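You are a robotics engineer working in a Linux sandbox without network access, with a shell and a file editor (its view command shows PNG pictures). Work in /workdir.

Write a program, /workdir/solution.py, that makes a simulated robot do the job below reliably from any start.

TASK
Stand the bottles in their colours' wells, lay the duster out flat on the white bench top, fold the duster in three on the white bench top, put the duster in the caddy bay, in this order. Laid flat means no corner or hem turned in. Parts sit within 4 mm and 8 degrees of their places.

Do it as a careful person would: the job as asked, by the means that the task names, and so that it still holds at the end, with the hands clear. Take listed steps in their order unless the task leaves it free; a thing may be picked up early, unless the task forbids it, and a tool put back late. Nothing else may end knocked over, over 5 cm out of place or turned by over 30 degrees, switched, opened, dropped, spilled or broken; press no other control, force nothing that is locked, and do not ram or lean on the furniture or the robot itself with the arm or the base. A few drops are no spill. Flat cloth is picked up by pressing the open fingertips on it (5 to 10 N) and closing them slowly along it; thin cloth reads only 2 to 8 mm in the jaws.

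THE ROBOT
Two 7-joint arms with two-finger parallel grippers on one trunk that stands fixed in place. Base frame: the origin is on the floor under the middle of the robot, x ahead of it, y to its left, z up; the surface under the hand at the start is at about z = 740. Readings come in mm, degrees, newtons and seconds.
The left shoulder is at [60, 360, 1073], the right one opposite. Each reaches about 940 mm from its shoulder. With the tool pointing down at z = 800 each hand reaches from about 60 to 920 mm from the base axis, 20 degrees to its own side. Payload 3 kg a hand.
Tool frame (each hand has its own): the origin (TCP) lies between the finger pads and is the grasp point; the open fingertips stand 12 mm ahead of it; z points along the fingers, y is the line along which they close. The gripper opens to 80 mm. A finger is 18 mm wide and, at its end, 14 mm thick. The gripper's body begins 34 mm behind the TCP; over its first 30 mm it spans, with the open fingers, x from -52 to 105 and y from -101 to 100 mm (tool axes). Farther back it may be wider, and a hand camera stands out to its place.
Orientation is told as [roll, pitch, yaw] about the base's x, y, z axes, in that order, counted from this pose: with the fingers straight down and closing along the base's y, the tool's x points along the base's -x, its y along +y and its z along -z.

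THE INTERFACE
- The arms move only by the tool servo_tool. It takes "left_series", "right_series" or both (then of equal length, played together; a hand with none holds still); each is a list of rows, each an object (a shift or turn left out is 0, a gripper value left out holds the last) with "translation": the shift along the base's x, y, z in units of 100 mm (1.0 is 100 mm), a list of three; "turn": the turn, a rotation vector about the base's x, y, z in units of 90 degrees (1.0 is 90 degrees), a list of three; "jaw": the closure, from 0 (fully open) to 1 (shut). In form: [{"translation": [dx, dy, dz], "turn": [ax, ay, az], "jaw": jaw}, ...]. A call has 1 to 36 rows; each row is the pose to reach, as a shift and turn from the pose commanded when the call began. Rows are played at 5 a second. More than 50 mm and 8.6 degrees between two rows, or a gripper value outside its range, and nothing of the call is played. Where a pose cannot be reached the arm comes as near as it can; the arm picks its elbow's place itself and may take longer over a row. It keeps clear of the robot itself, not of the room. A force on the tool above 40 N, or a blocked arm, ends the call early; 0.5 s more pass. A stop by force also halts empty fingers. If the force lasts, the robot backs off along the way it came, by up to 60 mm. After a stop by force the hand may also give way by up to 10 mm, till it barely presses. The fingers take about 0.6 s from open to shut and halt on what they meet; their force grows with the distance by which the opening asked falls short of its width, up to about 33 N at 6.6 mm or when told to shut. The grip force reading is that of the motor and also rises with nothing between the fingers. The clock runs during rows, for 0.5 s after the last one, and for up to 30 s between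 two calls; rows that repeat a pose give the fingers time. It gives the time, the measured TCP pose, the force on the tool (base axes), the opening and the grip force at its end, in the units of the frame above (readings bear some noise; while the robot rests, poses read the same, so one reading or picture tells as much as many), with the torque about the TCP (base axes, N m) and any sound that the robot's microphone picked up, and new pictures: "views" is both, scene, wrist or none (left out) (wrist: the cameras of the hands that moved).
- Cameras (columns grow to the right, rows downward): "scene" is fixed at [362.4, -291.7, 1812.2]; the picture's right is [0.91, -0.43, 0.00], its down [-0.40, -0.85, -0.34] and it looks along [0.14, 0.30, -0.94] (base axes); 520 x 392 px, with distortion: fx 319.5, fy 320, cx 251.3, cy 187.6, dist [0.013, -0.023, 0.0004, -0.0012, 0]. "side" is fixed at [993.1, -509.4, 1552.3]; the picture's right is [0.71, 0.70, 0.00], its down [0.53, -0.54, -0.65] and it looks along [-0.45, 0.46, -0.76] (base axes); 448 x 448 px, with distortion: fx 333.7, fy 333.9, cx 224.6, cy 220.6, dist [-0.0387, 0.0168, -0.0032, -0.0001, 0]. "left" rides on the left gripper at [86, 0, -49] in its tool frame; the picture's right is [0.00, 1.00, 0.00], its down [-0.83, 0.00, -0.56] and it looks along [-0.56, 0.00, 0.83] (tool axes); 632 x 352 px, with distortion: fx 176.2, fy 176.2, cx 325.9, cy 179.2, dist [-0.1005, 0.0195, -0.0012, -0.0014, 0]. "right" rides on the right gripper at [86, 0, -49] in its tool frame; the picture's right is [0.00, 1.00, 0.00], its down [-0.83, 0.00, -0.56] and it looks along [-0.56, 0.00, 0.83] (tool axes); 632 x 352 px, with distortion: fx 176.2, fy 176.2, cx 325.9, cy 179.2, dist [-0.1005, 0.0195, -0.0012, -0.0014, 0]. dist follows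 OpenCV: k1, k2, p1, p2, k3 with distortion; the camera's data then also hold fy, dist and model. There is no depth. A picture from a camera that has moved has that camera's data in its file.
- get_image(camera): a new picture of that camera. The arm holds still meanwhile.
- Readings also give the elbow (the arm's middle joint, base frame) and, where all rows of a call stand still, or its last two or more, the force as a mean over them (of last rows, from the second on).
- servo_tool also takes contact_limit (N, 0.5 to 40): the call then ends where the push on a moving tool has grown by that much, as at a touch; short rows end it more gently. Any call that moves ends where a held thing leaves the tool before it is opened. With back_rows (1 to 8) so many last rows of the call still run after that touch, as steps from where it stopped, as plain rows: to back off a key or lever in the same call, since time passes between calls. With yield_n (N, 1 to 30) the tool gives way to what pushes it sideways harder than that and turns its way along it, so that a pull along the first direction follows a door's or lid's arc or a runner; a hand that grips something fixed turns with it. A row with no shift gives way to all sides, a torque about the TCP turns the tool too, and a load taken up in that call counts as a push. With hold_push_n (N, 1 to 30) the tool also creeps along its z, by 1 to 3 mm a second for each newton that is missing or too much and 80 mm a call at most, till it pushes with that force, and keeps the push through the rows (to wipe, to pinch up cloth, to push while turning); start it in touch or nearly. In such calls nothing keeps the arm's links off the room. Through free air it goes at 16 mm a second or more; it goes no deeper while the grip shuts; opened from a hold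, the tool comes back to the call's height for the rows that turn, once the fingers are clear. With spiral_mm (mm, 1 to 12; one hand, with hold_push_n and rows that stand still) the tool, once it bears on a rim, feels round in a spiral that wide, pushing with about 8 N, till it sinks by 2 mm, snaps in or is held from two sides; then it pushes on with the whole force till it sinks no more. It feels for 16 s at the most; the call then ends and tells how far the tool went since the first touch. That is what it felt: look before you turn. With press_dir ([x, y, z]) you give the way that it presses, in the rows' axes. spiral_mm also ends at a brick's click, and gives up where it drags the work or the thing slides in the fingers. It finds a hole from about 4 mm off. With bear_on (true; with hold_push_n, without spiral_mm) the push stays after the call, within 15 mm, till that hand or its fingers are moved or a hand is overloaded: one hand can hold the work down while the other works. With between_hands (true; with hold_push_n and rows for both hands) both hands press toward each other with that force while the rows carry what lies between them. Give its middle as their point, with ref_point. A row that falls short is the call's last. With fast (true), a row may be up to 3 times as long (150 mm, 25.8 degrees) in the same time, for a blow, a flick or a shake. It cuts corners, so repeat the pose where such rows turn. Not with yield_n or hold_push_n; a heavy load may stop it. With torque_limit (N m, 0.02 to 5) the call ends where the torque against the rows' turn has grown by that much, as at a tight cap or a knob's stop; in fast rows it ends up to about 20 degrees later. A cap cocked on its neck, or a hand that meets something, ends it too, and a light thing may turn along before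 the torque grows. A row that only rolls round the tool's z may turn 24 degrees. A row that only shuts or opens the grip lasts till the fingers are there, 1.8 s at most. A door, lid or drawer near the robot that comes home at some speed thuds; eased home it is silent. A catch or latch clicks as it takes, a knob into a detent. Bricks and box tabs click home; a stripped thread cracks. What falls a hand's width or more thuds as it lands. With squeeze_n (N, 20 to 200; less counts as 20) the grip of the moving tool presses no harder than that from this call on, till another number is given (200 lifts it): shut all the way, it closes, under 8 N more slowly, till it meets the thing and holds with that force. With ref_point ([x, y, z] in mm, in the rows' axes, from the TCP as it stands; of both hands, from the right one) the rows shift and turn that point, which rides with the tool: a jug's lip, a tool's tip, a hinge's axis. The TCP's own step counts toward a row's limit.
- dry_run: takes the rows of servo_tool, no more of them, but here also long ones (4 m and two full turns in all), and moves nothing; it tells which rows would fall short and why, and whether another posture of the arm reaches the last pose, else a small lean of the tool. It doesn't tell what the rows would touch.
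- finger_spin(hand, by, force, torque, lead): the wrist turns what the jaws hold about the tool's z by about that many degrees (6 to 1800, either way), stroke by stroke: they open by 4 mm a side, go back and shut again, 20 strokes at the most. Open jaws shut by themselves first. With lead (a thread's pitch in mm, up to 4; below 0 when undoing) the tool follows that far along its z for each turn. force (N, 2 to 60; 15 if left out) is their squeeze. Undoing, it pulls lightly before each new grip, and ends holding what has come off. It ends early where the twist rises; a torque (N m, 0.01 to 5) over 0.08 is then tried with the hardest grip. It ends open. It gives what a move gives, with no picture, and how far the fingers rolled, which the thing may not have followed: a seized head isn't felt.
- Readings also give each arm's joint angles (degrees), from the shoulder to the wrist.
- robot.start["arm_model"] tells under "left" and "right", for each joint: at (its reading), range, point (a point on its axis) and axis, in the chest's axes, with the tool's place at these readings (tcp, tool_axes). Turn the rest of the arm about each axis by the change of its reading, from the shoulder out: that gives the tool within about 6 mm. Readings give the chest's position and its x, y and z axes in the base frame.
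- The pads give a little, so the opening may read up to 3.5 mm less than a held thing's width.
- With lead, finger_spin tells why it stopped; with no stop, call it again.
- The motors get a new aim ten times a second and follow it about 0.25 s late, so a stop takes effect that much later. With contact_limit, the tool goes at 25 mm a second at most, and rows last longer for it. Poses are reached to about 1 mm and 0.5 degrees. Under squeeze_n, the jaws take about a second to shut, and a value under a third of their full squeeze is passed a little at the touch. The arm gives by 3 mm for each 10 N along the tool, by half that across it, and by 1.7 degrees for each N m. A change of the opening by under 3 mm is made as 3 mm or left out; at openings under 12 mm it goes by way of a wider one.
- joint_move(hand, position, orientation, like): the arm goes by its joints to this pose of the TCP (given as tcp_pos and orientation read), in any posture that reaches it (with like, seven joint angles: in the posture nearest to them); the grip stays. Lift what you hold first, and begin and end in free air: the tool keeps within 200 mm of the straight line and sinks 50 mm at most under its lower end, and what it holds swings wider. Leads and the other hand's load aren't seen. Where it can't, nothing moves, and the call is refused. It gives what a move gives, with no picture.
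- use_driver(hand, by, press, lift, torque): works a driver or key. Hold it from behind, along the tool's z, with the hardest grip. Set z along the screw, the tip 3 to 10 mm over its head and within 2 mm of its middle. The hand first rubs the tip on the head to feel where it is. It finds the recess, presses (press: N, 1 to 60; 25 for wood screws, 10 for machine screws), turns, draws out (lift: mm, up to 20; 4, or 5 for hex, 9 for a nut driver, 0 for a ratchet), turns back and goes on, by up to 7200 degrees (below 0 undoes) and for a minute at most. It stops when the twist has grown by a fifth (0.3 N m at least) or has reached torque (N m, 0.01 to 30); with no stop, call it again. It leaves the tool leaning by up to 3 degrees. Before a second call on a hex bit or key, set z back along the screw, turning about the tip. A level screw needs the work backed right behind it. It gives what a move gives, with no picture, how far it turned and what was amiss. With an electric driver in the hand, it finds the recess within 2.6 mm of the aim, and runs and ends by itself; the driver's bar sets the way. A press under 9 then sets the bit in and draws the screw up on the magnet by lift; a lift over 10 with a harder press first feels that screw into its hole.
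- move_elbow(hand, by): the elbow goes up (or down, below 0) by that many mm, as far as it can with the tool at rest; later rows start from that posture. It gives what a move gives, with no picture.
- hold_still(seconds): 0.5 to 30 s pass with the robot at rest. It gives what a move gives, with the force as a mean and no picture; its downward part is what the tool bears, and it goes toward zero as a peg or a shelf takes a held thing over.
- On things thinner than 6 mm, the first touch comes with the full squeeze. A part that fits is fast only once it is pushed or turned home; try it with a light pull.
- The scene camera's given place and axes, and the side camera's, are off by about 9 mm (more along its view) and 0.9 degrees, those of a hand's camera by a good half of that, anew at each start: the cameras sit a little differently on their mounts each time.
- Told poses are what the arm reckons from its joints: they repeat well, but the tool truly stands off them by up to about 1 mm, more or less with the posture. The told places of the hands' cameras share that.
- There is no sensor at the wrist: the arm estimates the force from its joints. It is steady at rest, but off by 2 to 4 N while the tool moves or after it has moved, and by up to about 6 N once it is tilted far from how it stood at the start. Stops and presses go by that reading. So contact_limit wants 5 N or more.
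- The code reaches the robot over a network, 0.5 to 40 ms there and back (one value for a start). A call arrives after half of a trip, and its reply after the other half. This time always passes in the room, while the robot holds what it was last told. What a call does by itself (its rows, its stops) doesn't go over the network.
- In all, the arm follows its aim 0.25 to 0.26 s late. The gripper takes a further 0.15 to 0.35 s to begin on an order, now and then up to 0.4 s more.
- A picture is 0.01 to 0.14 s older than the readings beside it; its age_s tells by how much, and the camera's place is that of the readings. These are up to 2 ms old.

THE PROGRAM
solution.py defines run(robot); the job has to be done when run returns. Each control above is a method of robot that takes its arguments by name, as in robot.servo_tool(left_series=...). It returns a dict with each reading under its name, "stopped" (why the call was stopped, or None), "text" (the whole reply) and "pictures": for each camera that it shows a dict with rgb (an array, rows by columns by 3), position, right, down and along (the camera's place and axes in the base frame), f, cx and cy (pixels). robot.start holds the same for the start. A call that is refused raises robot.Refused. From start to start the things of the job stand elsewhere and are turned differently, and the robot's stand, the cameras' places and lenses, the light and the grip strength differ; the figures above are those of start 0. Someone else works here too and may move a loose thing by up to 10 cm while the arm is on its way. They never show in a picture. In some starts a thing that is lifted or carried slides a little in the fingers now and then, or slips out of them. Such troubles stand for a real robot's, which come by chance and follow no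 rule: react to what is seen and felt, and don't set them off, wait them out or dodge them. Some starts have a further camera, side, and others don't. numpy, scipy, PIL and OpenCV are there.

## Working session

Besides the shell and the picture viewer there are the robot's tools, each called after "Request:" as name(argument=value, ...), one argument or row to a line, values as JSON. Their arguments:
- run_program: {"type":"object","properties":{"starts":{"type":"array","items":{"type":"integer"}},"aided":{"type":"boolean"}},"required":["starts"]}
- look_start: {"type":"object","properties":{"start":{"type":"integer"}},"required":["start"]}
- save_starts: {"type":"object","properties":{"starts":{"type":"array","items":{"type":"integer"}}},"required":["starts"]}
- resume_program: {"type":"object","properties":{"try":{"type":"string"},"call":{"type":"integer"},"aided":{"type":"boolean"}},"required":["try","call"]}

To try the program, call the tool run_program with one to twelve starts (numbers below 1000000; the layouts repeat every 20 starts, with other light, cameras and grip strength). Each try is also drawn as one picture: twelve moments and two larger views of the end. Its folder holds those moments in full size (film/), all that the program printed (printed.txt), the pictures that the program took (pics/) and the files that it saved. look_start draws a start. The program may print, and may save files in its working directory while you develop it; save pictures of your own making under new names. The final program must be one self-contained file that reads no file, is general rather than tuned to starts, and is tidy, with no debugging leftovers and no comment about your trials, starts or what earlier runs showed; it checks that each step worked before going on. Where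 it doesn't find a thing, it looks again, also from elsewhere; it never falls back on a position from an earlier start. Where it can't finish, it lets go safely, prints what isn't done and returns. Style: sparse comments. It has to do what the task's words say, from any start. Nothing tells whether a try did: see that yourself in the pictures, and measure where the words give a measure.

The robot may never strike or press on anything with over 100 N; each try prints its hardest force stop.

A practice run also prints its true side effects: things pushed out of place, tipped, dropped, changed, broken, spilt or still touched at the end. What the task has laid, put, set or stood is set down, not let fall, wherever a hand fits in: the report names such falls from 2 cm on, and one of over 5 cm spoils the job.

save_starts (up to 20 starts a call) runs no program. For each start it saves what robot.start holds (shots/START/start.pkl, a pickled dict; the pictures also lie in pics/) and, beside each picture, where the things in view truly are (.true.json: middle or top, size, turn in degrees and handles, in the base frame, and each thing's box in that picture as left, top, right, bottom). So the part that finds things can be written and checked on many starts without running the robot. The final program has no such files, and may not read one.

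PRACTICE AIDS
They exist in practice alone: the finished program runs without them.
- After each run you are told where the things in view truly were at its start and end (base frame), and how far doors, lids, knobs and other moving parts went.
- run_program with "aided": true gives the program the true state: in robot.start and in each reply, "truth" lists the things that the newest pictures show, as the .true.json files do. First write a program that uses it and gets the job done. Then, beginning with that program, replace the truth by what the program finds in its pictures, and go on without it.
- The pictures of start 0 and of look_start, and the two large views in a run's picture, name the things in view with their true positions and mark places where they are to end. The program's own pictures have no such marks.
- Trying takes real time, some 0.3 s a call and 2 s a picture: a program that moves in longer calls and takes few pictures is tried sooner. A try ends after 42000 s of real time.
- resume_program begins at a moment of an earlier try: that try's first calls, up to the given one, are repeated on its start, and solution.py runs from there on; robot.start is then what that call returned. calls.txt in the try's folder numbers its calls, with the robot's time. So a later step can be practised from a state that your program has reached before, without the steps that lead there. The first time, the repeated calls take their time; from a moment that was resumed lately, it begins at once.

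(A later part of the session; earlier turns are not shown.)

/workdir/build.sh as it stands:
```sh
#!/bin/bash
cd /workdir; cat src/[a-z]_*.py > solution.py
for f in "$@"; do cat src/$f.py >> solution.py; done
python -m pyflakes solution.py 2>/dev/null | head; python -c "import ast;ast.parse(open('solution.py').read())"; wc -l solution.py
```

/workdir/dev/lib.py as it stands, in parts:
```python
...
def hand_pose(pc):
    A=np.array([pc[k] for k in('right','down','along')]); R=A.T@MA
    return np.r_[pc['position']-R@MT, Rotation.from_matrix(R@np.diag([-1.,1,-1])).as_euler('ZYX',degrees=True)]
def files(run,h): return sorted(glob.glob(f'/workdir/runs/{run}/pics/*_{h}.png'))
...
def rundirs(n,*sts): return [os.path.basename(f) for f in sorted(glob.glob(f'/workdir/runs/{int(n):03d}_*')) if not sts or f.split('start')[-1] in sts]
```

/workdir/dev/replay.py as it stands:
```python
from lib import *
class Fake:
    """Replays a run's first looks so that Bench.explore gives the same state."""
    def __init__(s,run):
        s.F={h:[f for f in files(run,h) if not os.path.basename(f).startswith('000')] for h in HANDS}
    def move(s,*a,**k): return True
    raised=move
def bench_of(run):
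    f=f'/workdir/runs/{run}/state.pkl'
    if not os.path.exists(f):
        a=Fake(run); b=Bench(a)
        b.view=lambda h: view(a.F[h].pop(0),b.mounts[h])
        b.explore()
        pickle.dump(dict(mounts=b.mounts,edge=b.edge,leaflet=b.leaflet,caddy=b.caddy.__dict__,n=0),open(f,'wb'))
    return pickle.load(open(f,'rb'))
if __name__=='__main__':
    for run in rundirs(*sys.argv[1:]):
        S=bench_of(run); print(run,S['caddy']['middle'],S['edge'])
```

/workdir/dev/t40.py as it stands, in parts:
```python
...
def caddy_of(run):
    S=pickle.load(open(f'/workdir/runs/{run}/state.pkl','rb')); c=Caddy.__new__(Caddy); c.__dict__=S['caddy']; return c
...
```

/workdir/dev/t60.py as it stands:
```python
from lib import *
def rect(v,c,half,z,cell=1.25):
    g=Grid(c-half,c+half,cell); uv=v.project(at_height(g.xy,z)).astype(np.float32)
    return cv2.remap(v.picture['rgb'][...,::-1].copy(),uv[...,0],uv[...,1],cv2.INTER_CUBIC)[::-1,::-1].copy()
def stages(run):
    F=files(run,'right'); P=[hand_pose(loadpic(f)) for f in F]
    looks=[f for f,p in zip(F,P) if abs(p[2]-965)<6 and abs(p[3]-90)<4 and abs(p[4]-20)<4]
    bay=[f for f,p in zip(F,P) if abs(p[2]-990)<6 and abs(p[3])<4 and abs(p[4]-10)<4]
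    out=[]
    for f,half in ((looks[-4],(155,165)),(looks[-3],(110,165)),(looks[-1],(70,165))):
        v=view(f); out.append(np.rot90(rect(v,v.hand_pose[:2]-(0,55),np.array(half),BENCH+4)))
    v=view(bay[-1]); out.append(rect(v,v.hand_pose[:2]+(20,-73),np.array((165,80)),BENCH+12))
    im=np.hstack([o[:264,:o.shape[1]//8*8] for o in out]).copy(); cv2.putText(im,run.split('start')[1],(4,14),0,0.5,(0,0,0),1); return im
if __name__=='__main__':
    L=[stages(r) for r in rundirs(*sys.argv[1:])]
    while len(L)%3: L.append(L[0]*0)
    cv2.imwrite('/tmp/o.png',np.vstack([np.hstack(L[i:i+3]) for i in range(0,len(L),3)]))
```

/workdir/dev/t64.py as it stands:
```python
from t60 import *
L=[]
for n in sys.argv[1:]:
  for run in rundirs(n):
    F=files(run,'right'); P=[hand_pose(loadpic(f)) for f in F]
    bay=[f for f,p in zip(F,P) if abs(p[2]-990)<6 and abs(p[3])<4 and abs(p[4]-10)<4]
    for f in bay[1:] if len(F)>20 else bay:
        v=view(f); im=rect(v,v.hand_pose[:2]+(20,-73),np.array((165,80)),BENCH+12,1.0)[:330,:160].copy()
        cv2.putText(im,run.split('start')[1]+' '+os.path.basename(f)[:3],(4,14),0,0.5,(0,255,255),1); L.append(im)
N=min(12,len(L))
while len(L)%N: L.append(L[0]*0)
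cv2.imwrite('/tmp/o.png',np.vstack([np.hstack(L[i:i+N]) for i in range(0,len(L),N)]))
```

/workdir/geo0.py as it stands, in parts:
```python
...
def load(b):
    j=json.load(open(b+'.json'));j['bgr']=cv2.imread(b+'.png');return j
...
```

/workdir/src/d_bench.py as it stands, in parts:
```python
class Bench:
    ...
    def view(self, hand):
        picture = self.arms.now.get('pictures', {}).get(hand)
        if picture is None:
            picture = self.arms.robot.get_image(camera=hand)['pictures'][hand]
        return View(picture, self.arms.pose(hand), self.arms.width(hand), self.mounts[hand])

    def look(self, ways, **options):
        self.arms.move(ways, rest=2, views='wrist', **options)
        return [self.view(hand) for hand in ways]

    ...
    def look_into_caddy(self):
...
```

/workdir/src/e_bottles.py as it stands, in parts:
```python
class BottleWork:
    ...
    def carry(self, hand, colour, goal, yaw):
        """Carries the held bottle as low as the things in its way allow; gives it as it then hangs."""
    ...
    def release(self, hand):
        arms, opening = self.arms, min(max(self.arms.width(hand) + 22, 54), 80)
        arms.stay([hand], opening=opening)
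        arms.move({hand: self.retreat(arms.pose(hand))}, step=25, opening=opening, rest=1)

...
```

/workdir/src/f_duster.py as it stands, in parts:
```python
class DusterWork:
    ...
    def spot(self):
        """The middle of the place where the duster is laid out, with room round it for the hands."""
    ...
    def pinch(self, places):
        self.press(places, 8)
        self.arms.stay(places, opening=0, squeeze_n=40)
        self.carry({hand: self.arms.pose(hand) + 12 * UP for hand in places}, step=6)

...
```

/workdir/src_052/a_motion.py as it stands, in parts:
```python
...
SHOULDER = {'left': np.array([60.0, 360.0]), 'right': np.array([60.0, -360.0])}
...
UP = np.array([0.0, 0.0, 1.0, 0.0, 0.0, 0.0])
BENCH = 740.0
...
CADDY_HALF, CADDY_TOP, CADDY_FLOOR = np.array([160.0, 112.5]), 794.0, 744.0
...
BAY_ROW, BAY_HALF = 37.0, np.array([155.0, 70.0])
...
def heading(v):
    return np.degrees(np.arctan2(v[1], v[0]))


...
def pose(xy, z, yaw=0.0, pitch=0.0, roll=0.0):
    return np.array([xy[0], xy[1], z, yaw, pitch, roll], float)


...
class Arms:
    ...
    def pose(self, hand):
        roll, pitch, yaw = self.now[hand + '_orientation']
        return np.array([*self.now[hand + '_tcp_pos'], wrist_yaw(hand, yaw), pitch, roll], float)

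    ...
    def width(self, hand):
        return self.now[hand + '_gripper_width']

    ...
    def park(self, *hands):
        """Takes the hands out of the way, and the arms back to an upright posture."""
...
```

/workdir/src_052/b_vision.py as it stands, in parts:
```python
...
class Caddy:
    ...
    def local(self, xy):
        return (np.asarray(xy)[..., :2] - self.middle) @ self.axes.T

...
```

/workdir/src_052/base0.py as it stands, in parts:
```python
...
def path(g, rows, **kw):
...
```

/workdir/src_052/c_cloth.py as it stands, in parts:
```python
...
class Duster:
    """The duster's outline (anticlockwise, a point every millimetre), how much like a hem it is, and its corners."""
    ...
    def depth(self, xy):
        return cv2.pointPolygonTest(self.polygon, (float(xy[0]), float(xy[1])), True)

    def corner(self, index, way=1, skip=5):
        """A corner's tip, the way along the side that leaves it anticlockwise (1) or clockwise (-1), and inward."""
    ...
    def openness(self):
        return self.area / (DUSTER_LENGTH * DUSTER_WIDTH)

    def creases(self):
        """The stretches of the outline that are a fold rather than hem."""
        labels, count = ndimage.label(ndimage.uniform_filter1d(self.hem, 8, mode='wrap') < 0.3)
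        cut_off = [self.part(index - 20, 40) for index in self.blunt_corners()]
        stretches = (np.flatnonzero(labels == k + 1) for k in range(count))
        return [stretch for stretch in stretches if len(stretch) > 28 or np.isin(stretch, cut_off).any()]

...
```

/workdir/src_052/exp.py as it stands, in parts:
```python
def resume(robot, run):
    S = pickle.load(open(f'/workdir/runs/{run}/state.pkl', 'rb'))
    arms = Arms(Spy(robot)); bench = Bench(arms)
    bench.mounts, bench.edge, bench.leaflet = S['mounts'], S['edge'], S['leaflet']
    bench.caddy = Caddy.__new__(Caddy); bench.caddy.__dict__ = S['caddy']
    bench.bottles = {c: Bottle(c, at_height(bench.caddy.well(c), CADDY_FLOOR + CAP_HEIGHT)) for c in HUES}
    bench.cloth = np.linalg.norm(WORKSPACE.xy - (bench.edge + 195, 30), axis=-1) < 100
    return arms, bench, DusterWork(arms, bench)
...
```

View /tmp/o.png

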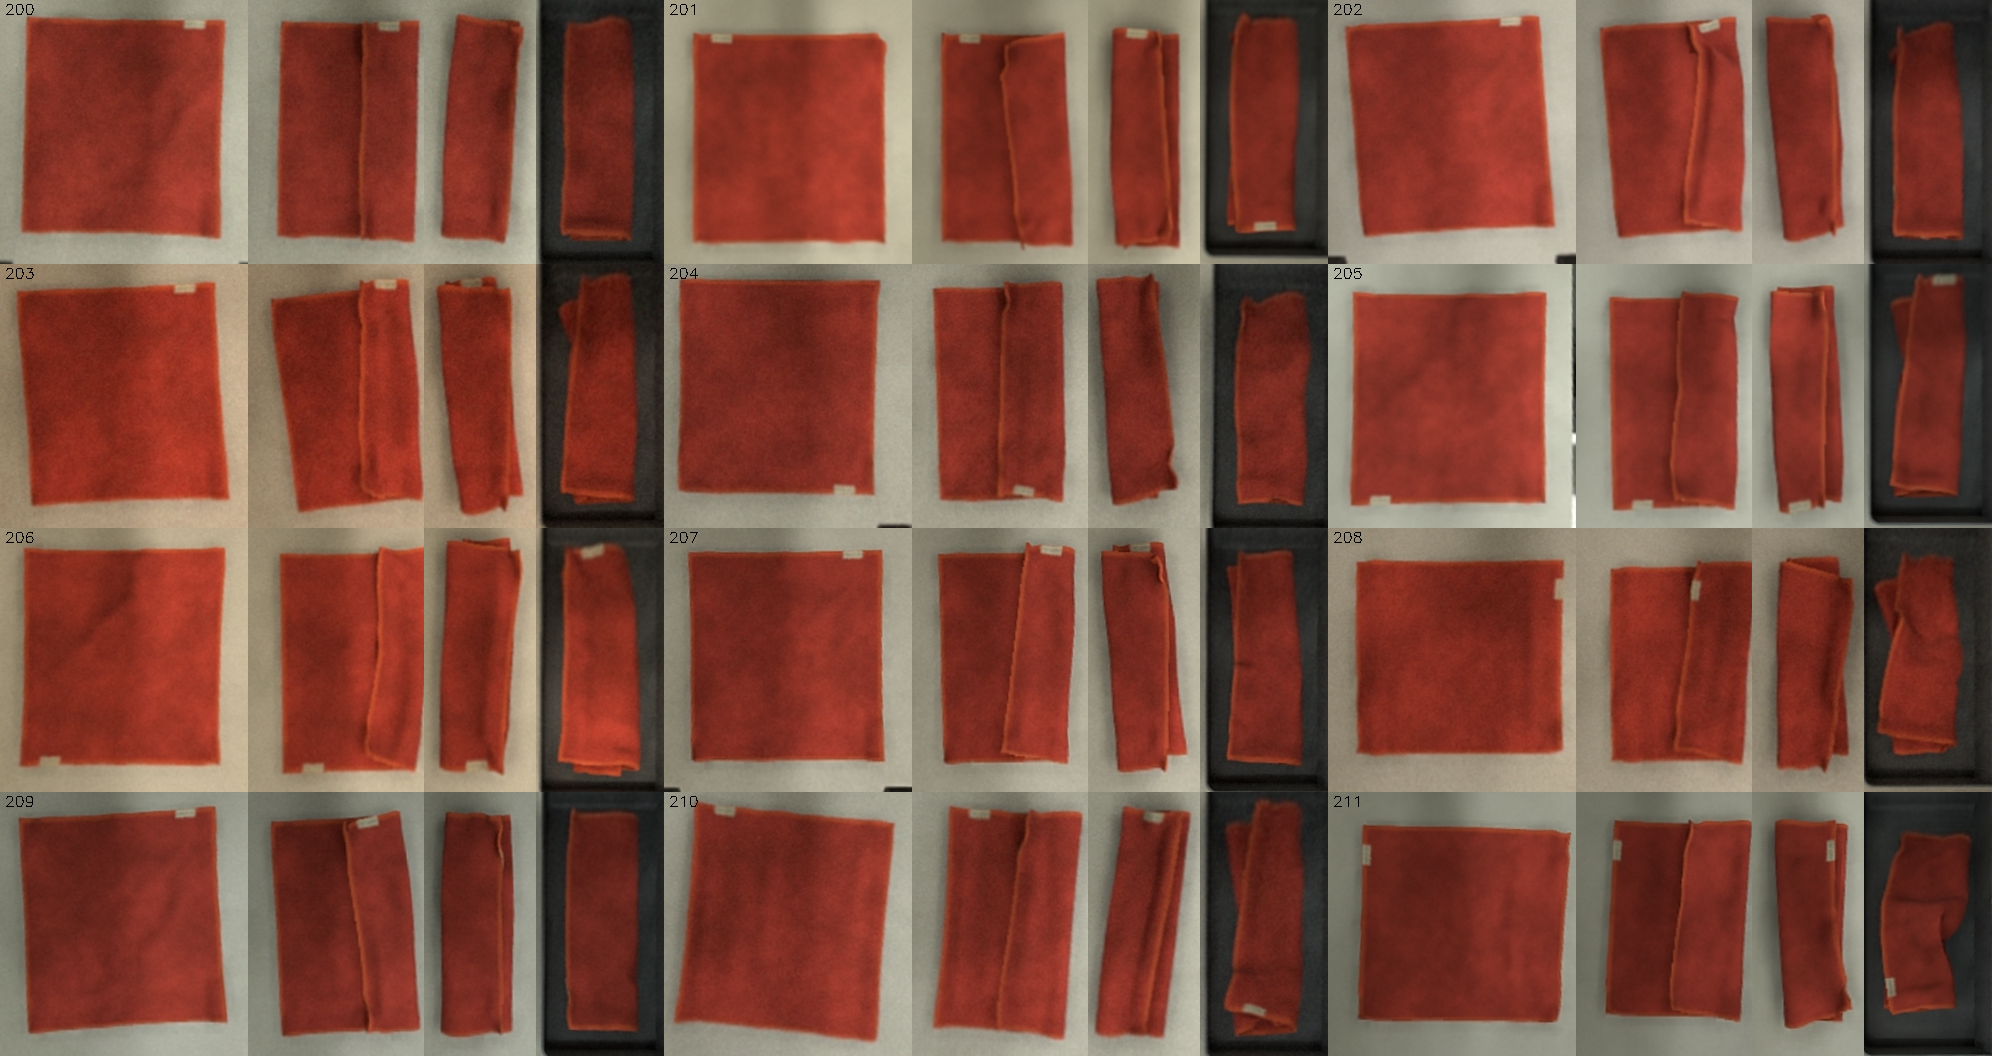

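View /tmp/o2.png

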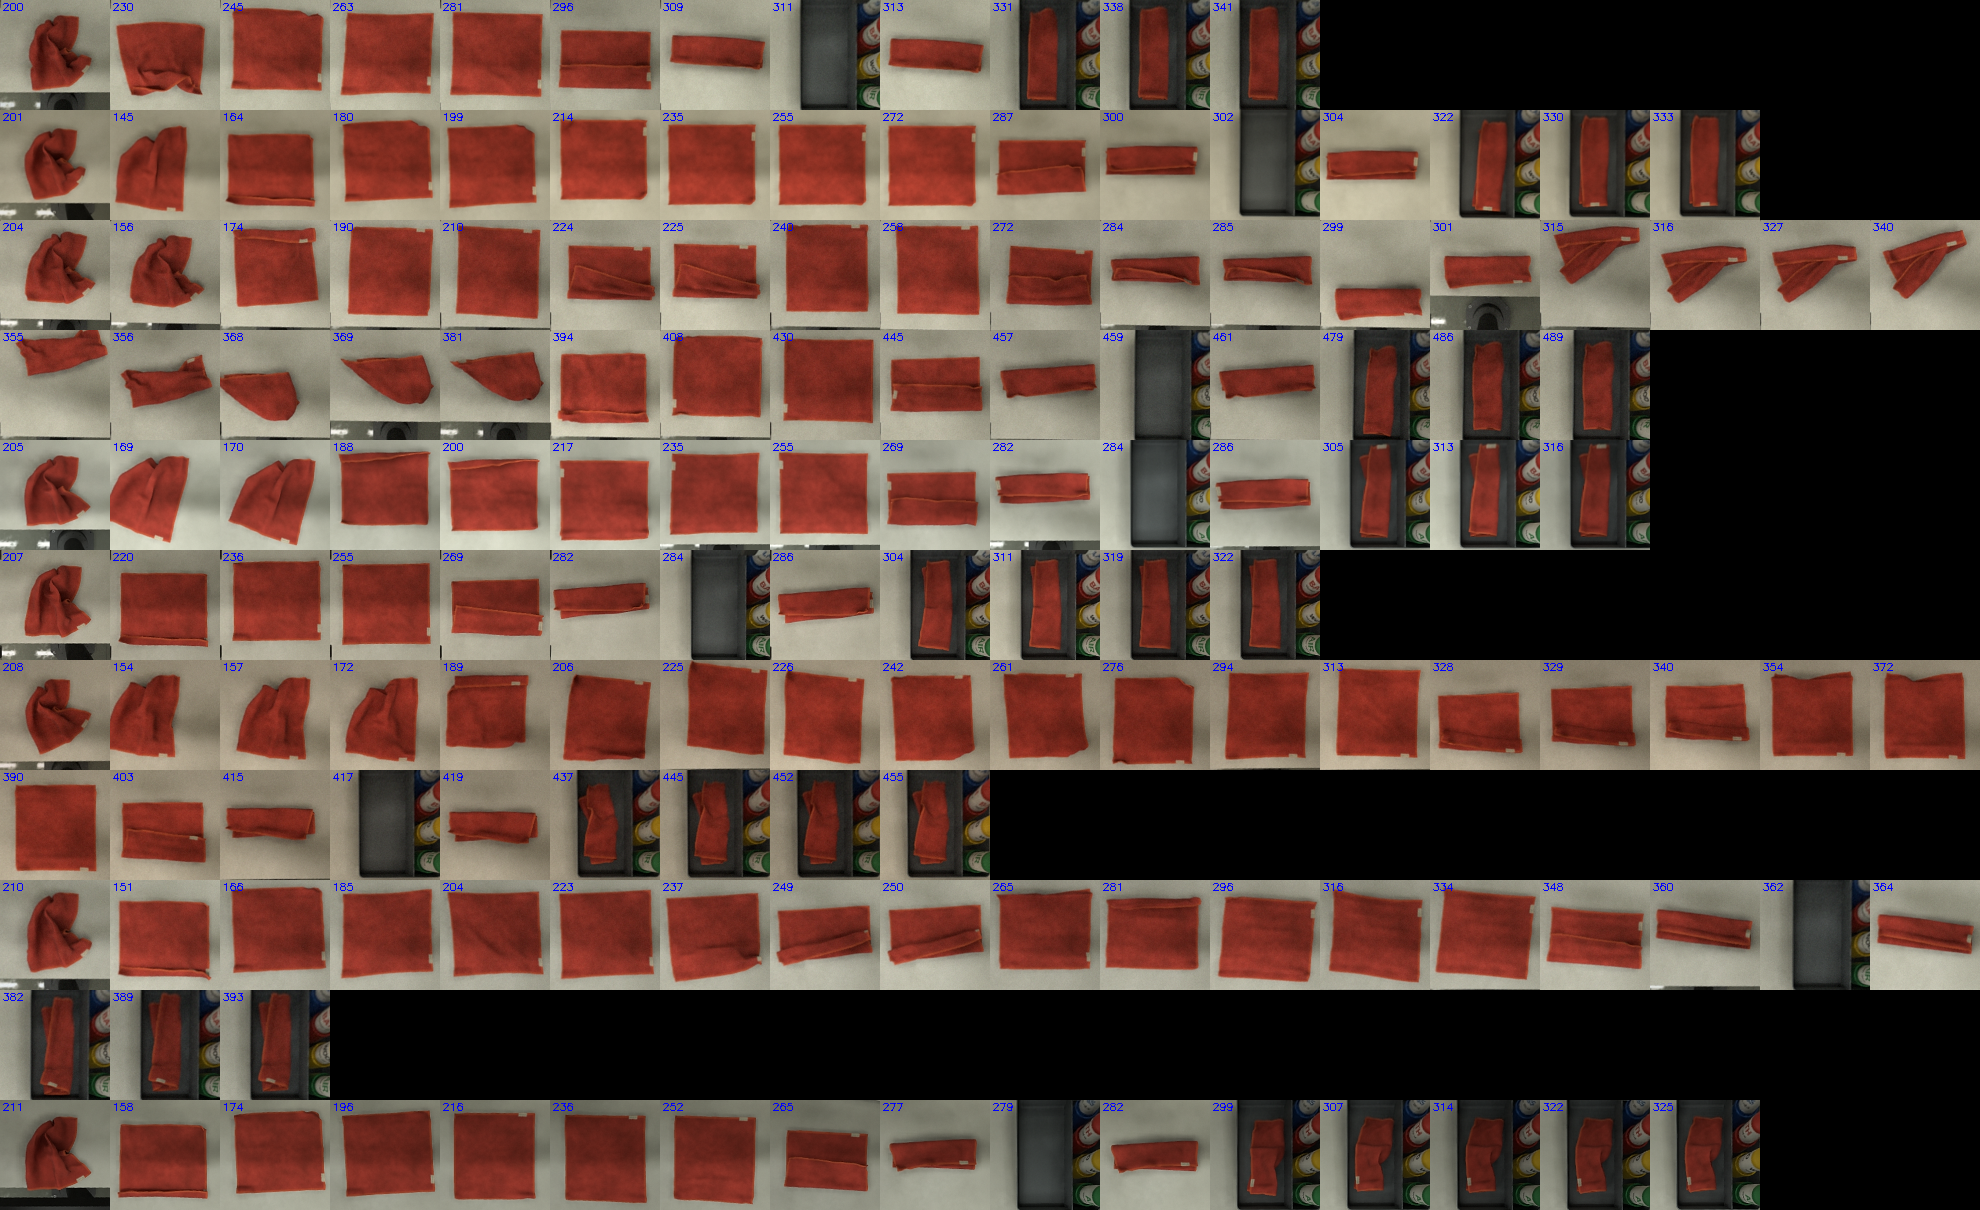

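```bash
cd /workdir/dev && cat > t71.py <<'E'
from t60 import *
from t40 import caddy_of
from replay import bench_of
L=[]
for a in sys.argv[1:]:
    r,s,n=a.split(':'); run=rundirs(r,s)[0]; S=bench_of(run)
    v=view(f'/workdir/runs/{run}/pics/{n}_right.png',S['mounts']['right']); d=Duster([v],v.hand_pose[:2]-(0,55),caddy_of(run))
    dep=[d.depth(d.corner(i,skip=24)[0]) for i in d.corners]; print(a,round(d.openness(),3),np.round(dep,1),sum(map(len,d.creases())))
    c=d.outline[d.corners[np.argmin(dep)]]
    L.append(rect(v,c,45,BENCH+4,0.45)[:200,:200])
    if a is sys.argv[-1] or a.endswith('272'):
        f=[f for f in files(run,'right') if int(os.path.basename(f)[:3])>int(n)][0]
        L.append(rect(view(f,S['mounts']['right']),c,45,BENCH+4,0.45)[:200,:200])
cv2.imwrite('/tmp/o.png',np.hstack(L))
E
python t71.py 60:201:214 60:201:235 60:201:255 60:201:272 60:211:236 60:211:252; cat ../runs/060_start211/pics/282_right.json | tr -d ' \n' | cut -c1-500
```

```text
60:201:214 0.996 [-11.7  -5.2  -1.9  -3. ] 0
60:201:235 1.008 [-8.2 -2.7 -6.7 -2.9] 0
60:201:255 1.008 [-7.4 -2.9 -7.  -1.2] 0
60:201:272 1.011 [-8.1 -3.6 -6.3 -2.6] 0
60:211:236 0.993 [-2.6 -3.3 -2.8 -4. ] 0
60:211:252 0.982 [-5.2 -4.1 -4.5 -5.3] 0
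{"position":[428.1,79.6,1040.2],"right":[-1.0,0.0045,-0.0025],"down":[0.0037,0.9684,0.2494],"along":[0.0036,0.2493,-0.9684],"f":176.2,"cx":325.9,"cy":179.2,"fy":176.2,"dist":[-0.1005,0.0195,-0.0012,-0.0014,0],"model":"radial","age_s":0.111}
```

View /tmp/o.png

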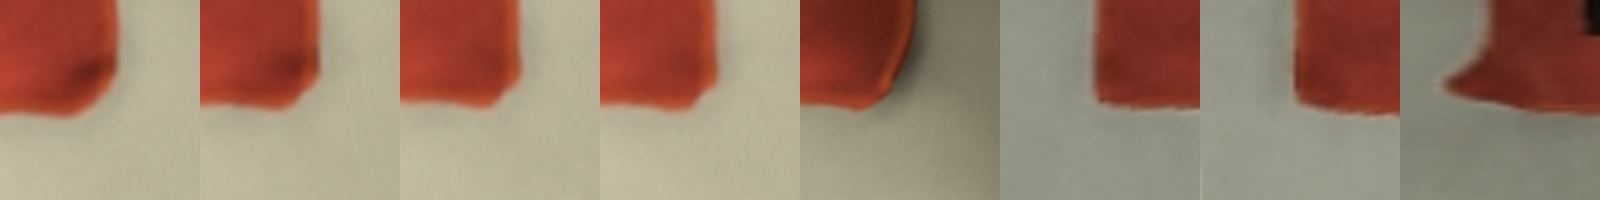

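```bash
cd /workdir && for r in 060_start211 060_start208 060_start210 060_start204 059_start162 052_start151; do echo $r $(( $(grep dry_run runs/$r/calls.txt | tail -1 | cut -d' ' -f1) + 13 )); done; (cd dev; python replay.py 60 >/dev/null); cat > src/run_s.py <<'E'


def run(robot):
    import json
    P = json.load(open('/workdir/dev/par.json'))
    run = P['runs'][P['k'] % len(P['runs'])]; P['k'] += 1; json.dump(P, open('/workdir/dev/par.json', 'w'))
    arms, bench, d = resume(robot, run); caddy, hand = bench.caddy, 'right'
    d.near = d.spot(); duster = d.look()
    d.span, d.depth = (270, 243) if duster.length > 272 else (243, 270)
    def tell(cam='left'):
        r = arms.robot.get_image(camera=cam); t = [t for t in r['truth'] if t['name'] == 'duster'][0]
        K = np.array([[*(caddy.local(np.array(k)) - (0, BAY_ROW)), k[2] - 744] for k in t['own_corners'] + [t['centre'], arms.pose(hand)[:3]]])
        o = np.argsort(-np.linalg.norm(K[:4] - K[5], axis=1))
        print('hand', *K[5].astype(int), 'tail', *K[o[:2]].mean(0).astype(int), 'mid', *K[4].astype(int), end=' | ')
    along = duster.long_axis * np.sign(duster.long_axis[1])
    place = pose(duster.middle - (d.span / 2 - 14) * along, BENCH + 19, heading(along) - 90)
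    arms.move({hand: place + 140 * UP}, opening=50)
    d.pinch({hand: place}); print('w', arms.width(hand))
    yaw, end = heading(-caddy.axes[1]), 30 - d.span / 2
    lean = np.clip((np.linalg.norm(caddy.place((end, BAY_ROW)) - SHOULDER[hand]) - 303) / 3.6, -13, 0)
    way = [pose(caddy.place((x, BAY_ROW + 3)), BENCH + z, yaw, 0, roll) for x, z, roll in eval(P['way'], dict(end=end, lean=lean, span=d.span))]
    d.carry({hand: [pose(duster.middle, BENCH + 330, place[3]), way[0]]}, step=(15, 10), rest=12)
    arms.move({'left': pose(caddy.place((0, 370)), 900, 0, 0, -50)})
    tell()
    for w in way[1:]:
        d.carry({hand: w}, step=12); tell()
    d.release([hand]); tell()
    d.near = caddy.place((0, BAY_ROW)); arms.park('left')
    Duster(bench.look_into_caddy(), d.near, caddy, CADDY_FLOOR + 10)
E
cat > dev/par.json <<'E'
{"k":0,"runs":["060_start211","060_start210"],"way":"[(120,330,0)]+[(120+(end+28-120)*t,280-220*t,lean*t) for t in (0,0.25,0.5,0.75,1)]+[(end,32,lean)]"}
E
./build.sh debug exp run_s
```

```text
060_start211 237
060_start208 366
060_start210 315
060_start204 407
059_start162 169
052_start151 194
1785 solution.py
```

Request:
resume_program(
  try="060_start211",
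  call=237,
  aided=true,
)

```text
start 211: the program ran to its end; ended at 622 s after 29 calls; force stops 0; side effects: none; picture: runs/061_start211/film.png
truly, at the start (base frame, mm): glass cleaner bottle middle [327.0, 363.0, 818.0], turned -76.0 degrees; bath cleaner bottle middle [502.0, 230.0, 818.0], turned 71.0 degrees; wood polish bottle middle [531.0, 332.0, 818.0], turned -161.0 degrees; air freshener bottle middle [447.0, 352.0, 818.0], turned -42.0 degrees; duster middle [334.0, 175.0, 754.0], its own corners [[362.0, 176.0, 742.0], [434.0, 99.0, 742.0], [267.0, 57.0, 742.0], [236.0, 226.0, 749.0]], 48% lying open; white bench top top [595.0, 0.0, 740.0], turned -90.0 degrees; caddy bay top [425.0, -263.0, 744.0], turned -90.0 degrees; caddy leaflet middle [757.0, -30.0, 873.0], turned -102.0 degrees; caddy middle [425.0, -300.0, 767.0], turned -90.0 degrees
truly, at the end (base frame, mm): glass cleaner bottle middle [541.0, -374.0, 822.0], turned -81.0 degrees; bath cleaner bottle middle [463.0, -374.0, 822.0], turned 71.0 degrees; wood polish bottle middle [387.0, -374.0, 822.0], turned -160.0 degrees; air freshener bottle middle [309.0, -375.0, 822.0], turned -43.0 degrees; duster middle [405.0, -277.0, 755.0], its own corners [[517.0, -297.0, 760.0], [295.0, -286.0, 753.0], [308.0, -231.0, 771.0], [525.0, -237.0, 760.0]], 31% lying open; white bench top top [595.0, 0.0, 740.0], turned -90.0 degrees; caddy bay top [425.0, -263.0, 744.0], turned -90.0 degrees; caddy middle [425.0, -300.0, 767.0], turned -90.0 degrees; caddy leaflet middle [757.0, -30.0, 873.0], turned -102.0 degrees
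L1 268x93 o=0.34/0.32 c4 k378 b1 z30; w 6.5
hand 119 2 326 tail 143 8 111 mid 122 -5 219 | hand 120 2 276 tail 143 8 60 mid 122 -5 169 | hand 73 2 221 tail 102 1 9 mid 75 -7 115 | hand 28 2 166 tail 100 0 13 mid 36 -8 71 | hand -18 3 111 tail 98 0 14 mid 6 -11 39 | hand -63 2 56 tail 96 -3 16 mid -11 -13 18 | hand -91 3 27 tail 96 -3 16 mid -17 -13 11 | hand -91 2 87 tail 96 -3 16 mid -19 -13 11 | BAY [-17. -15.] [-20. -13.] 245x92 a178 0.31;
```

Request:
resume_program(
  try="060_start210",
  call=315,
  aided=true,
)

```text
start 210: the program ran to its end; ended at 856 s after 30 calls; force stops 0; side effects: none; picture: runs/062_start210/film.png
truly, at the start (base frame, mm): glass cleaner bottle middle [549.0, 233.0, 818.0], turned -3.0 degrees; bath cleaner bottle middle [698.0, -36.0, 818.0], turned 138.0 degrees; wood polish bottle middle [590.0, 145.0, 818.0], turned -68.0 degrees; air freshener bottle middle [676.0, 134.0, 818.0], turned -109.0 degrees; duster middle [468.0, 105.0, 755.0], its own corners [[498.0, 113.0, 742.0], [571.0, 31.0, 742.0], [429.0, -8.0, 742.0], [361.0, 152.0, 747.0]], 46% lying open; white bench top top [695.0, -150.0, 740.0], turned -90.0 degrees; caddy bay top [525.0, -413.0, 744.0], turned -90.0 degrees; caddy middle [525.0, -450.0, 767.0], turned -90.0 degrees; caddy leaflet middle [924.0, -96.0, 873.0], turned -95.0 degrees
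truly, at the end (base frame, mm): glass cleaner bottle middle [640.0, -523.0, 822.0], turned -8.0 degrees; bath cleaner bottle middle [563.0, -522.0, 822.0], turned 138.0 degrees; wood polish bottle middle [487.0, -523.0, 822.0], turned -66.0 degrees; air freshener bottle middle [409.0, -524.0, 822.0], turned -108.0 degrees; duster middle [518.0, -425.0, 753.0], its own corners [[645.0, -454.0, 759.0], [662.0, -416.0, 766.0], [407.0, -375.0, 773.0], [394.0, -434.0, 753.0]], 35% lying open; white bench top top [695.0, -150.0, 740.0], turned -90.0 degrees; caddy bay top [525.0, -413.0, 744.0], turned -90.0 degrees; caddy middle [525.0, -450.0, 767.0], turned -90.0 degrees
L1 284x86 o=0.35/0.35 c4 k519 b0 z27; w 6.8
hand 119 3 326 tail 148 2 77 mid 121 1 205 | hand 119 3 275 tail 146 2 25 mid 120 1 154 | hand 71 2 221 tail 134 -14 9 mid 75 -4 105 | hand 20 2 165 tail 130 -20 18 mid 39 -9 64 | hand -26 3 111 tail 128 -21 18 mid 15 -10 35 | hand -77 3 56 tail 128 -21 18 mid 0 -10 16 | hand -104 2 27 tail 127 -20 19 mid -6 -11 10 | hand -104 2 87 tail 128 -21 18 mid -7 -11 9 | BAY [  0. -11.] [ -7. -12.] 278x93 a178 0.35;
```

```bash
cd /workdir && cat > dev/par.json <<'E'
{"k":0,"runs":["060_start211","060_start210","060_start208"],"way":"[(112,330,0)]+[(112+(end-112)*c,32+(span-45)*s,lean*c) for c,s in __import__('numpy').array([[0,1],[0.31,0.95],[0.59,0.81],[0.81,0.59],[0.95,0.31],[1,0]])]"}
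E
```

```text
(no output)
```

Request:
resume_program(
  try="060_start211",
  call=237,
  aided=true,
)

```text
start 211: the program ran to its end; ended at 624 s after 29 calls; force stops 0; side effects: none; picture: runs/063_start211/film.png
truly, at the start (base frame, mm): glass cleaner bottle middle [327.0, 363.0, 818.0], turned -76.0 degrees; bath cleaner bottle middle [502.0, 230.0, 818.0], turned 71.0 degrees; wood polish bottle middle [531.0, 332.0, 818.0], turned -161.0 degrees; air freshener bottle middle [447.0, 352.0, 818.0], turned -42.0 degrees; duster middle [334.0, 175.0, 754.0], its own corners [[362.0, 176.0, 742.0], [434.0, 99.0, 742.0], [267.0, 57.0, 742.0], [236.0, 226.0, 749.0]], 48% lying open; white bench top top [595.0, 0.0, 740.0], turned -90.0 degrees; caddy bay top [425.0, -263.0, 744.0], turned -90.0 degrees; caddy leaflet middle [757.0, -30.0, 873.0], turned -102.0 degrees; caddy middle [425.0, -300.0, 767.0], turned -90.0 degrees
truly, at the end (base frame, mm): glass cleaner bottle middle [541.0, -374.0, 822.0], turned -81.0 degrees; bath cleaner bottle middle [463.0, -374.0, 822.0], turned 71.0 degrees; wood polish bottle middle [387.0, -374.0, 822.0], turned -160.0 degrees; air freshener bottle middle [309.0, -375.0, 822.0], turned -43.0 degrees; duster middle [397.0, -275.0, 754.0], its own corners [[508.0, -297.0, 759.0], [292.0, -287.0, 750.0], [306.0, -225.0, 767.0], [511.0, -238.0, 764.0]], 32% lying open; white bench top top [595.0, 0.0, 740.0], turned -90.0 degrees; caddy bay top [425.0, -263.0, 744.0], turned -90.0 degrees; caddy middle [425.0, -300.0, 767.0], turned -90.0 degrees; caddy leaflet middle [757.0, -30.0, 873.0], turned -102.0 degrees
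L1 268x94 o=0.34/0.32 c4 k377 b1 z30; w 6.5
hand 111 3 326 tail 134 7 111 mid 114 -6 220 | hand 111 3 225 tail 130 1 9 mid 112 -8 120 | hand 48 2 216 tail 113 1 11 mid 67 -9 113 | hand -7 3 188 tail 96 4 10 mid 24 -8 91 | hand -53 2 144 tail 88 1 14 mid -4 -8 60 | hand -81 2 89 tail 84 -3 17 mid -20 -10 29 | hand -91 2 28 tail 84 -4 17 mid -24 -11 11 | hand -91 3 88 tail 84 -4 17 mid -27 -11 10 | BAY [-27. -13.] [-28. -11.] 247x89 a177 0.32;
```

Request:
resume_program(
  try="060_start210",
  call=315,
  aided=true,
)

```text
start 210: the program ran to its end; ended at 852 s after 30 calls; force stops 0; side effects: none; picture: runs/064_start210/film.png
truly, at the start (base frame, mm): glass cleaner bottle middle [549.0, 233.0, 818.0], turned -3.0 degrees; bath cleaner bottle middle [698.0, -36.0, 818.0], turned 138.0 degrees; wood polish bottle middle [590.0, 145.0, 818.0], turned -68.0 degrees; air freshener bottle middle [676.0, 134.0, 818.0], turned -109.0 degrees; duster middle [468.0, 105.0, 755.0], its own corners [[498.0, 113.0, 742.0], [571.0, 31.0, 742.0], [429.0, -8.0, 742.0], [361.0, 152.0, 747.0]], 46% lying open; white bench top top [695.0, -150.0, 740.0], turned -90.0 degrees; caddy bay top [525.0, -413.0, 744.0], turned -90.0 degrees; caddy middle [525.0, -450.0, 767.0], turned -90.0 degrees; caddy leaflet middle [924.0, -96.0, 873.0], turned -95.0 degrees
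truly, at the end (base frame, mm): glass cleaner bottle middle [640.0, -523.0, 822.0], turned -8.0 degrees; bath cleaner bottle middle [563.0, -522.0, 822.0], turned 138.0 degrees; wood polish bottle middle [487.0, -523.0, 822.0], turned -66.0 degrees; air freshener bottle middle [409.0, -524.0, 822.0], turned -108.0 degrees; duster middle [498.0, -421.0, 754.0], its own corners [[625.0, -452.0, 756.0], [629.0, -402.0, 767.0], [402.0, -373.0, 774.0], [376.0, -428.0, 763.0]], 33% lying open; white bench top top [695.0, -150.0, 740.0], turned -90.0 degrees; caddy bay top [525.0, -413.0, 744.0], turned -90.0 degrees; caddy middle [525.0, -450.0, 767.0], turned -90.0 degrees
L1 284x86 o=0.35/0.35 c4 k534 b0 z27; w 6.8
hand 110 3 327 tail 144 0 78 mid 114 -1 205 | hand 112 3 252 tail 142 -3 3 mid 118 -1 131 | hand 44 2 241 tail 127 -8 9 mid 65 -3 122 | hand -15 3 210 tail 104 -6 13 mid 18 -2 97 | hand -63 2 160 tail 97 -12 17 mid -9 -4 61 | hand -94 3 98 tail 94 -12 17 mid -26 -5 28 | hand -104 2 28 tail 95 -12 17 mid -30 -6 10 | hand -104 2 88 tail 101 -13 17 mid -27 -7 10 | BAY [-25.  -8.] [-27.  -9.] 266x92 a180 0.33;
```

Request:
resume_program(
  try="060_start208",
  call=366,
  aided=true,
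)

```text
start 208: the program ran to its end; ended at 964 s after 30 calls; force stops 0; side effects: none; picture: runs/065_start208/film.png
truly, at the start (base frame, mm): glass cleaner bottle middle [546.0, 293.0, 818.0], turned -12.0 degrees; bath cleaner bottle middle [801.0, 349.0, 818.0], turned -156.0 degrees; wood polish bottle middle [567.0, 383.0, 818.0], turned 20.0 degrees; air freshener bottle middle [678.0, 252.0, 818.0], turned 51.0 degrees; duster middle [573.0, 108.0, 755.0], its own corners [[589.0, 142.0, 742.0], [671.0, 48.0, 742.0], [567.0, -18.0, 742.0], [459.0, 121.0, 748.0]], 44% lying open; white bench top top [795.0, -100.0, 740.0], turned -90.0 degrees; caddy bay top [625.0, -363.0, 744.0], turned -90.0 degrees; address label middle [585.0, 875.0, 815.0], turned -90.0 degrees; caddy middle [625.0, -400.0, 767.0], turned -90.0 degrees; label feeder middle [611.0, 875.0, 777.0], turned -90.0 degrees
truly, at the end (base frame, mm): glass cleaner bottle middle [742.0, -474.0, 822.0], turned -13.0 degrees; bath cleaner bottle middle [664.0, -473.0, 822.0], turned -155.0 degrees; wood polish bottle middle [587.0, -473.0, 822.0], turned 20.0 degrees; air freshener bottle middle [509.0, -473.0, 822.0], turned 51.0 degrees; duster middle [544.0, -350.0, 758.0], its own corners [[663.0, -355.0, 755.0], [548.0, -387.0, 758.0], [521.0, -383.0, 762.0], [619.0, -398.0, 758.0]], 27% lying open; white bench top top [795.0, -100.0, 740.0], turned -90.0 degrees; caddy bay top [625.0, -363.0, 744.0], turned -90.0 degrees; caddy middle [625.0, -400.0, 767.0], turned -90.0 degrees; caddy leaflet middle [1016.0, -63.0, 873.0], turned -94.0 degrees
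L1 275x98 o=0.37/0.35 c5 k245 b2 z28; w 7.1
hand 112 3 326 tail 135 9 85 mid 112 0 205 | hand 112 2 253 tail 135 9 12 mid 112 0 132 | hand 44 3 242 tail 103 4 14 mid 55 0 122 | hand -15 3 210 tail 80 2 15 mid 8 0 96 | hand -64 2 160 tail 75 -3 12 mid -21 -1 60 | hand -93 2 97 tail 73 -6 12 mid -38 -2 26 | hand -105 3 28 tail 73 -6 13 mid -44 -2 10 | hand -106 3 87 tail 64 -10 13 mid -50 0 20 | BAY [-63.  11.] [-81.  12.] 197x120 a1 0.27;
```

```bash
cd /workdir/dev && python t64.py 61 63 62 64 65
```

```text
(no output)
```

View /tmp/o.png

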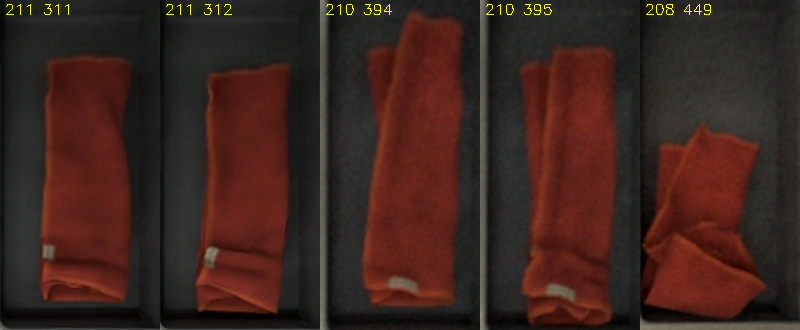

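```bash
cd /workdir && sed -i 's/if duster.length > 272/if duster.length > 279/' src/run_s.py && ./build.sh debug exp run_s && cat > dev/par.json <<'E'
{"k":0,"runs":["060_start211","060_start208","059_start162"],"way":"[(120,330,0),(120,span+5,0),(end+28,60,lean),(end,32,lean)]"}
E
```

```text
1785 solution.py
```

Request:
resume_program(
  try="060_start211",
  call=237,
  aided=true,
)

```text
start 211: the program ran to its end; ended at 622 s after 23 calls; force stops 0; side effects: none; picture: runs/066_start211/film.png
truly, at the start (base frame, mm): glass cleaner bottle middle [327.0, 363.0, 818.0], turned -76.0 degrees; bath cleaner bottle middle [502.0, 230.0, 818.0], turned 71.0 degrees; wood polish bottle middle [531.0, 332.0, 818.0], turned -161.0 degrees; air freshener bottle middle [447.0, 352.0, 818.0], turned -42.0 degrees; duster middle [334.0, 175.0, 754.0], its own corners [[362.0, 176.0, 742.0], [434.0, 99.0, 742.0], [267.0, 57.0, 742.0], [236.0, 226.0, 749.0]], 48% lying open; white bench top top [595.0, 0.0, 740.0], turned -90.0 degrees; caddy bay top [425.0, -263.0, 744.0], turned -90.0 degrees; caddy leaflet middle [757.0, -30.0, 873.0], turned -102.0 degrees; caddy middle [425.0, -300.0, 767.0], turned -90.0 degrees
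truly, at the end (base frame, mm): glass cleaner bottle middle [541.0, -374.0, 822.0], turned -81.0 degrees; bath cleaner bottle middle [463.0, -374.0, 822.0], turned 71.0 degrees; wood polish bottle middle [387.0, -374.0, 822.0], turned -160.0 degrees; air freshener bottle middle [309.0, -375.0, 822.0], turned -43.0 degrees; duster middle [420.0, -274.0, 754.0], its own corners [[534.0, -294.0, 762.0], [303.0, -284.0, 755.0], [310.0, -231.0, 769.0], [539.0, -236.0, 759.0]], 32% lying open; white bench top top [595.0, 0.0, 740.0], turned -90.0 degrees; caddy bay top [425.0, -263.0, 744.0], turned -90.0 degrees; caddy middle [425.0, -300.0, 767.0], turned -90.0 degrees; caddy leaflet middle [757.0, -30.0, 873.0], turned -102.0 degrees
L1 268x94 o=0.34/0.32 c4 k348 b1 z30; w 6.5
hand 119 2 325 tail 143 8 110 mid 121 -5 219 | hand 120 3 244 tail 144 8 29 mid 122 -5 137 | hand -63 2 56 tail 120 -2 17 mid 7 -10 18 | hand -91 3 27 tail 111 -1 17 mid -3 -9 11 | hand -91 2 87 tail 111 -1 16 mid -4 -10 10 | BAY [ -2. -10.] [ -5. -10.] 247x92 a179 0.32;
```

Request:
resume_program(
  try="060_start208",
  call=366,
  aided=true,
)

```text
start 208: the program ran to its end; ended at 960 s after 24 calls; force stops 0; side effects: none; picture: runs/067_start208/film.png
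truly, at the start (base frame, mm): glass cleaner bottle middle [546.0, 293.0, 818.0], turned -12.0 degrees; bath cleaner bottle middle [801.0, 349.0, 818.0], turned -156.0 degrees; wood polish bottle middle [567.0, 383.0, 818.0], turned 20.0 degrees; air freshener bottle middle [678.0, 252.0, 818.0], turned 51.0 degrees; duster middle [573.0, 108.0, 755.0], its own corners [[589.0, 142.0, 742.0], [671.0, 48.0, 742.0], [567.0, -18.0, 742.0], [459.0, 121.0, 748.0]], 44% lying open; white bench top top [795.0, -100.0, 740.0], turned -90.0 degrees; caddy bay top [625.0, -363.0, 744.0], turned -90.0 degrees; address label middle [585.0, 875.0, 815.0], turned -90.0 degrees; caddy middle [625.0, -400.0, 767.0], turned -90.0 degrees; label feeder middle [611.0, 875.0, 777.0], turned -90.0 degrees
truly, at the end (base frame, mm): glass cleaner bottle middle [742.0, -474.0, 822.0], turned -13.0 degrees; bath cleaner bottle middle [664.0, -473.0, 822.0], turned -155.0 degrees; wood polish bottle middle [587.0, -473.0, 822.0], turned 20.0 degrees; air freshener bottle middle [509.0, -473.0, 822.0], turned 51.0 degrees; duster middle [623.0, -359.0, 753.0], its own corners [[757.0, -323.0, 752.0], [531.0, -313.0, 775.0], [506.0, -397.0, 767.0], [740.0, -368.0, 756.0]], 34% lying open; white bench top top [795.0, -100.0, 740.0], turned -90.0 degrees; caddy bay top [625.0, -363.0, 744.0], turned -90.0 degrees; caddy middle [625.0, -400.0, 767.0], turned -90.0 degrees; caddy leaflet middle [1016.0, -63.0, 873.0], turned -94.0 degrees
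L1 275x98 o=0.37/0.35 c4 k320 b1 z28; w 11.3
hand 119 3 326 tail 152 28 99 mid 129 11 219 | hand 120 2 243 tail 146 21 27 mid 121 9 138 | hand -63 3 56 tail 129 17 9 mid 12 4 20 | hand -91 2 27 tail 123 16 11 mid -1 3 10 | hand -92 2 88 tail 123 16 10 mid -2 3 9 | BAY [4. 9.] [-3.  2.] 258x107 a7 0.34;
```

Request:
resume_program(
  try="059_start162",
  call=169,
  aided=true,
)

```text
start 162: the program ran to its end; ended at 455 s after 25 calls; force stops 0; side effects: none; picture: runs/068_start162/film.png
truly, at the start (base frame, mm): glass cleaner bottle middle [462.0, 288.0, 818.0], turned -7.0 degrees; bath cleaner bottle middle [542.0, 171.0, 818.0], turned -104.0 degrees; wood polish bottle middle [417.0, 384.0, 818.0], turned 104.0 degrees; air freshener bottle middle [557.0, 301.0, 818.0], turned -166.0 degrees; duster middle [400.0, 155.0, 755.0], its own corners [[434.0, 161.0, 742.0], [492.0, 68.0, 742.0], [352.0, 41.0, 750.0], [299.0, 214.0, 749.0]], 48% lying open; white bench top top [595.0, -50.0, 740.0], turned -90.0 degrees; caddy bay top [425.0, -313.0, 744.0], turned -90.0 degrees; caddy leaflet middle [729.0, 11.0, 873.0], turned -87.0 degrees
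truly, at the end (base frame, mm): glass cleaner bottle middle [541.0, -424.0, 822.0], turned -8.0 degrees; bath cleaner bottle middle [464.0, -424.0, 822.0], turned -104.0 degrees; wood polish bottle middle [386.0, -424.0, 822.0], turned 103.0 degrees; air freshener bottle middle [309.0, -424.0, 822.0], turned -166.0 degrees; duster middle [423.0, -323.0, 751.0], its own corners [[550.0, -359.0, 757.0], [307.0, -345.0, 764.0], [303.0, -284.0, 762.0], [527.0, -297.0, 779.0]], 34% lying open; white bench top top [595.0, -50.0, 740.0], turned -90.0 degrees; caddy bay top [425.0, -313.0, 744.0], turned -90.0 degrees; caddy middle [425.0, -350.0, 767.0], turned -90.0 degrees; caddy leaflet middle [729.0, 11.0, 873.0], turned -87.0 degrees
L1 265x91 o=0.34/0.35 c4 k435 b0 z36; w 5.7
hand 120 3 326 tail 156 -1 107 mid 123 -4 218 | hand 119 2 243 tail 151 0 22 mid 122 -4 135 | hand -63 3 56 tail 119 -16 24 mid 8 -8 14 | hand -91 2 28 tail 114 -14 24 mid 0 -9 8 | hand -91 2 87 tail 114 -14 24 mid -1 -9 7 | BAY [ -0. -12.] [ -1. -10.] 255x94 a177 0.34;
```

```bash
cd /workdir/dev && python t64.py 66 67 68
```

```text
(no output)
```

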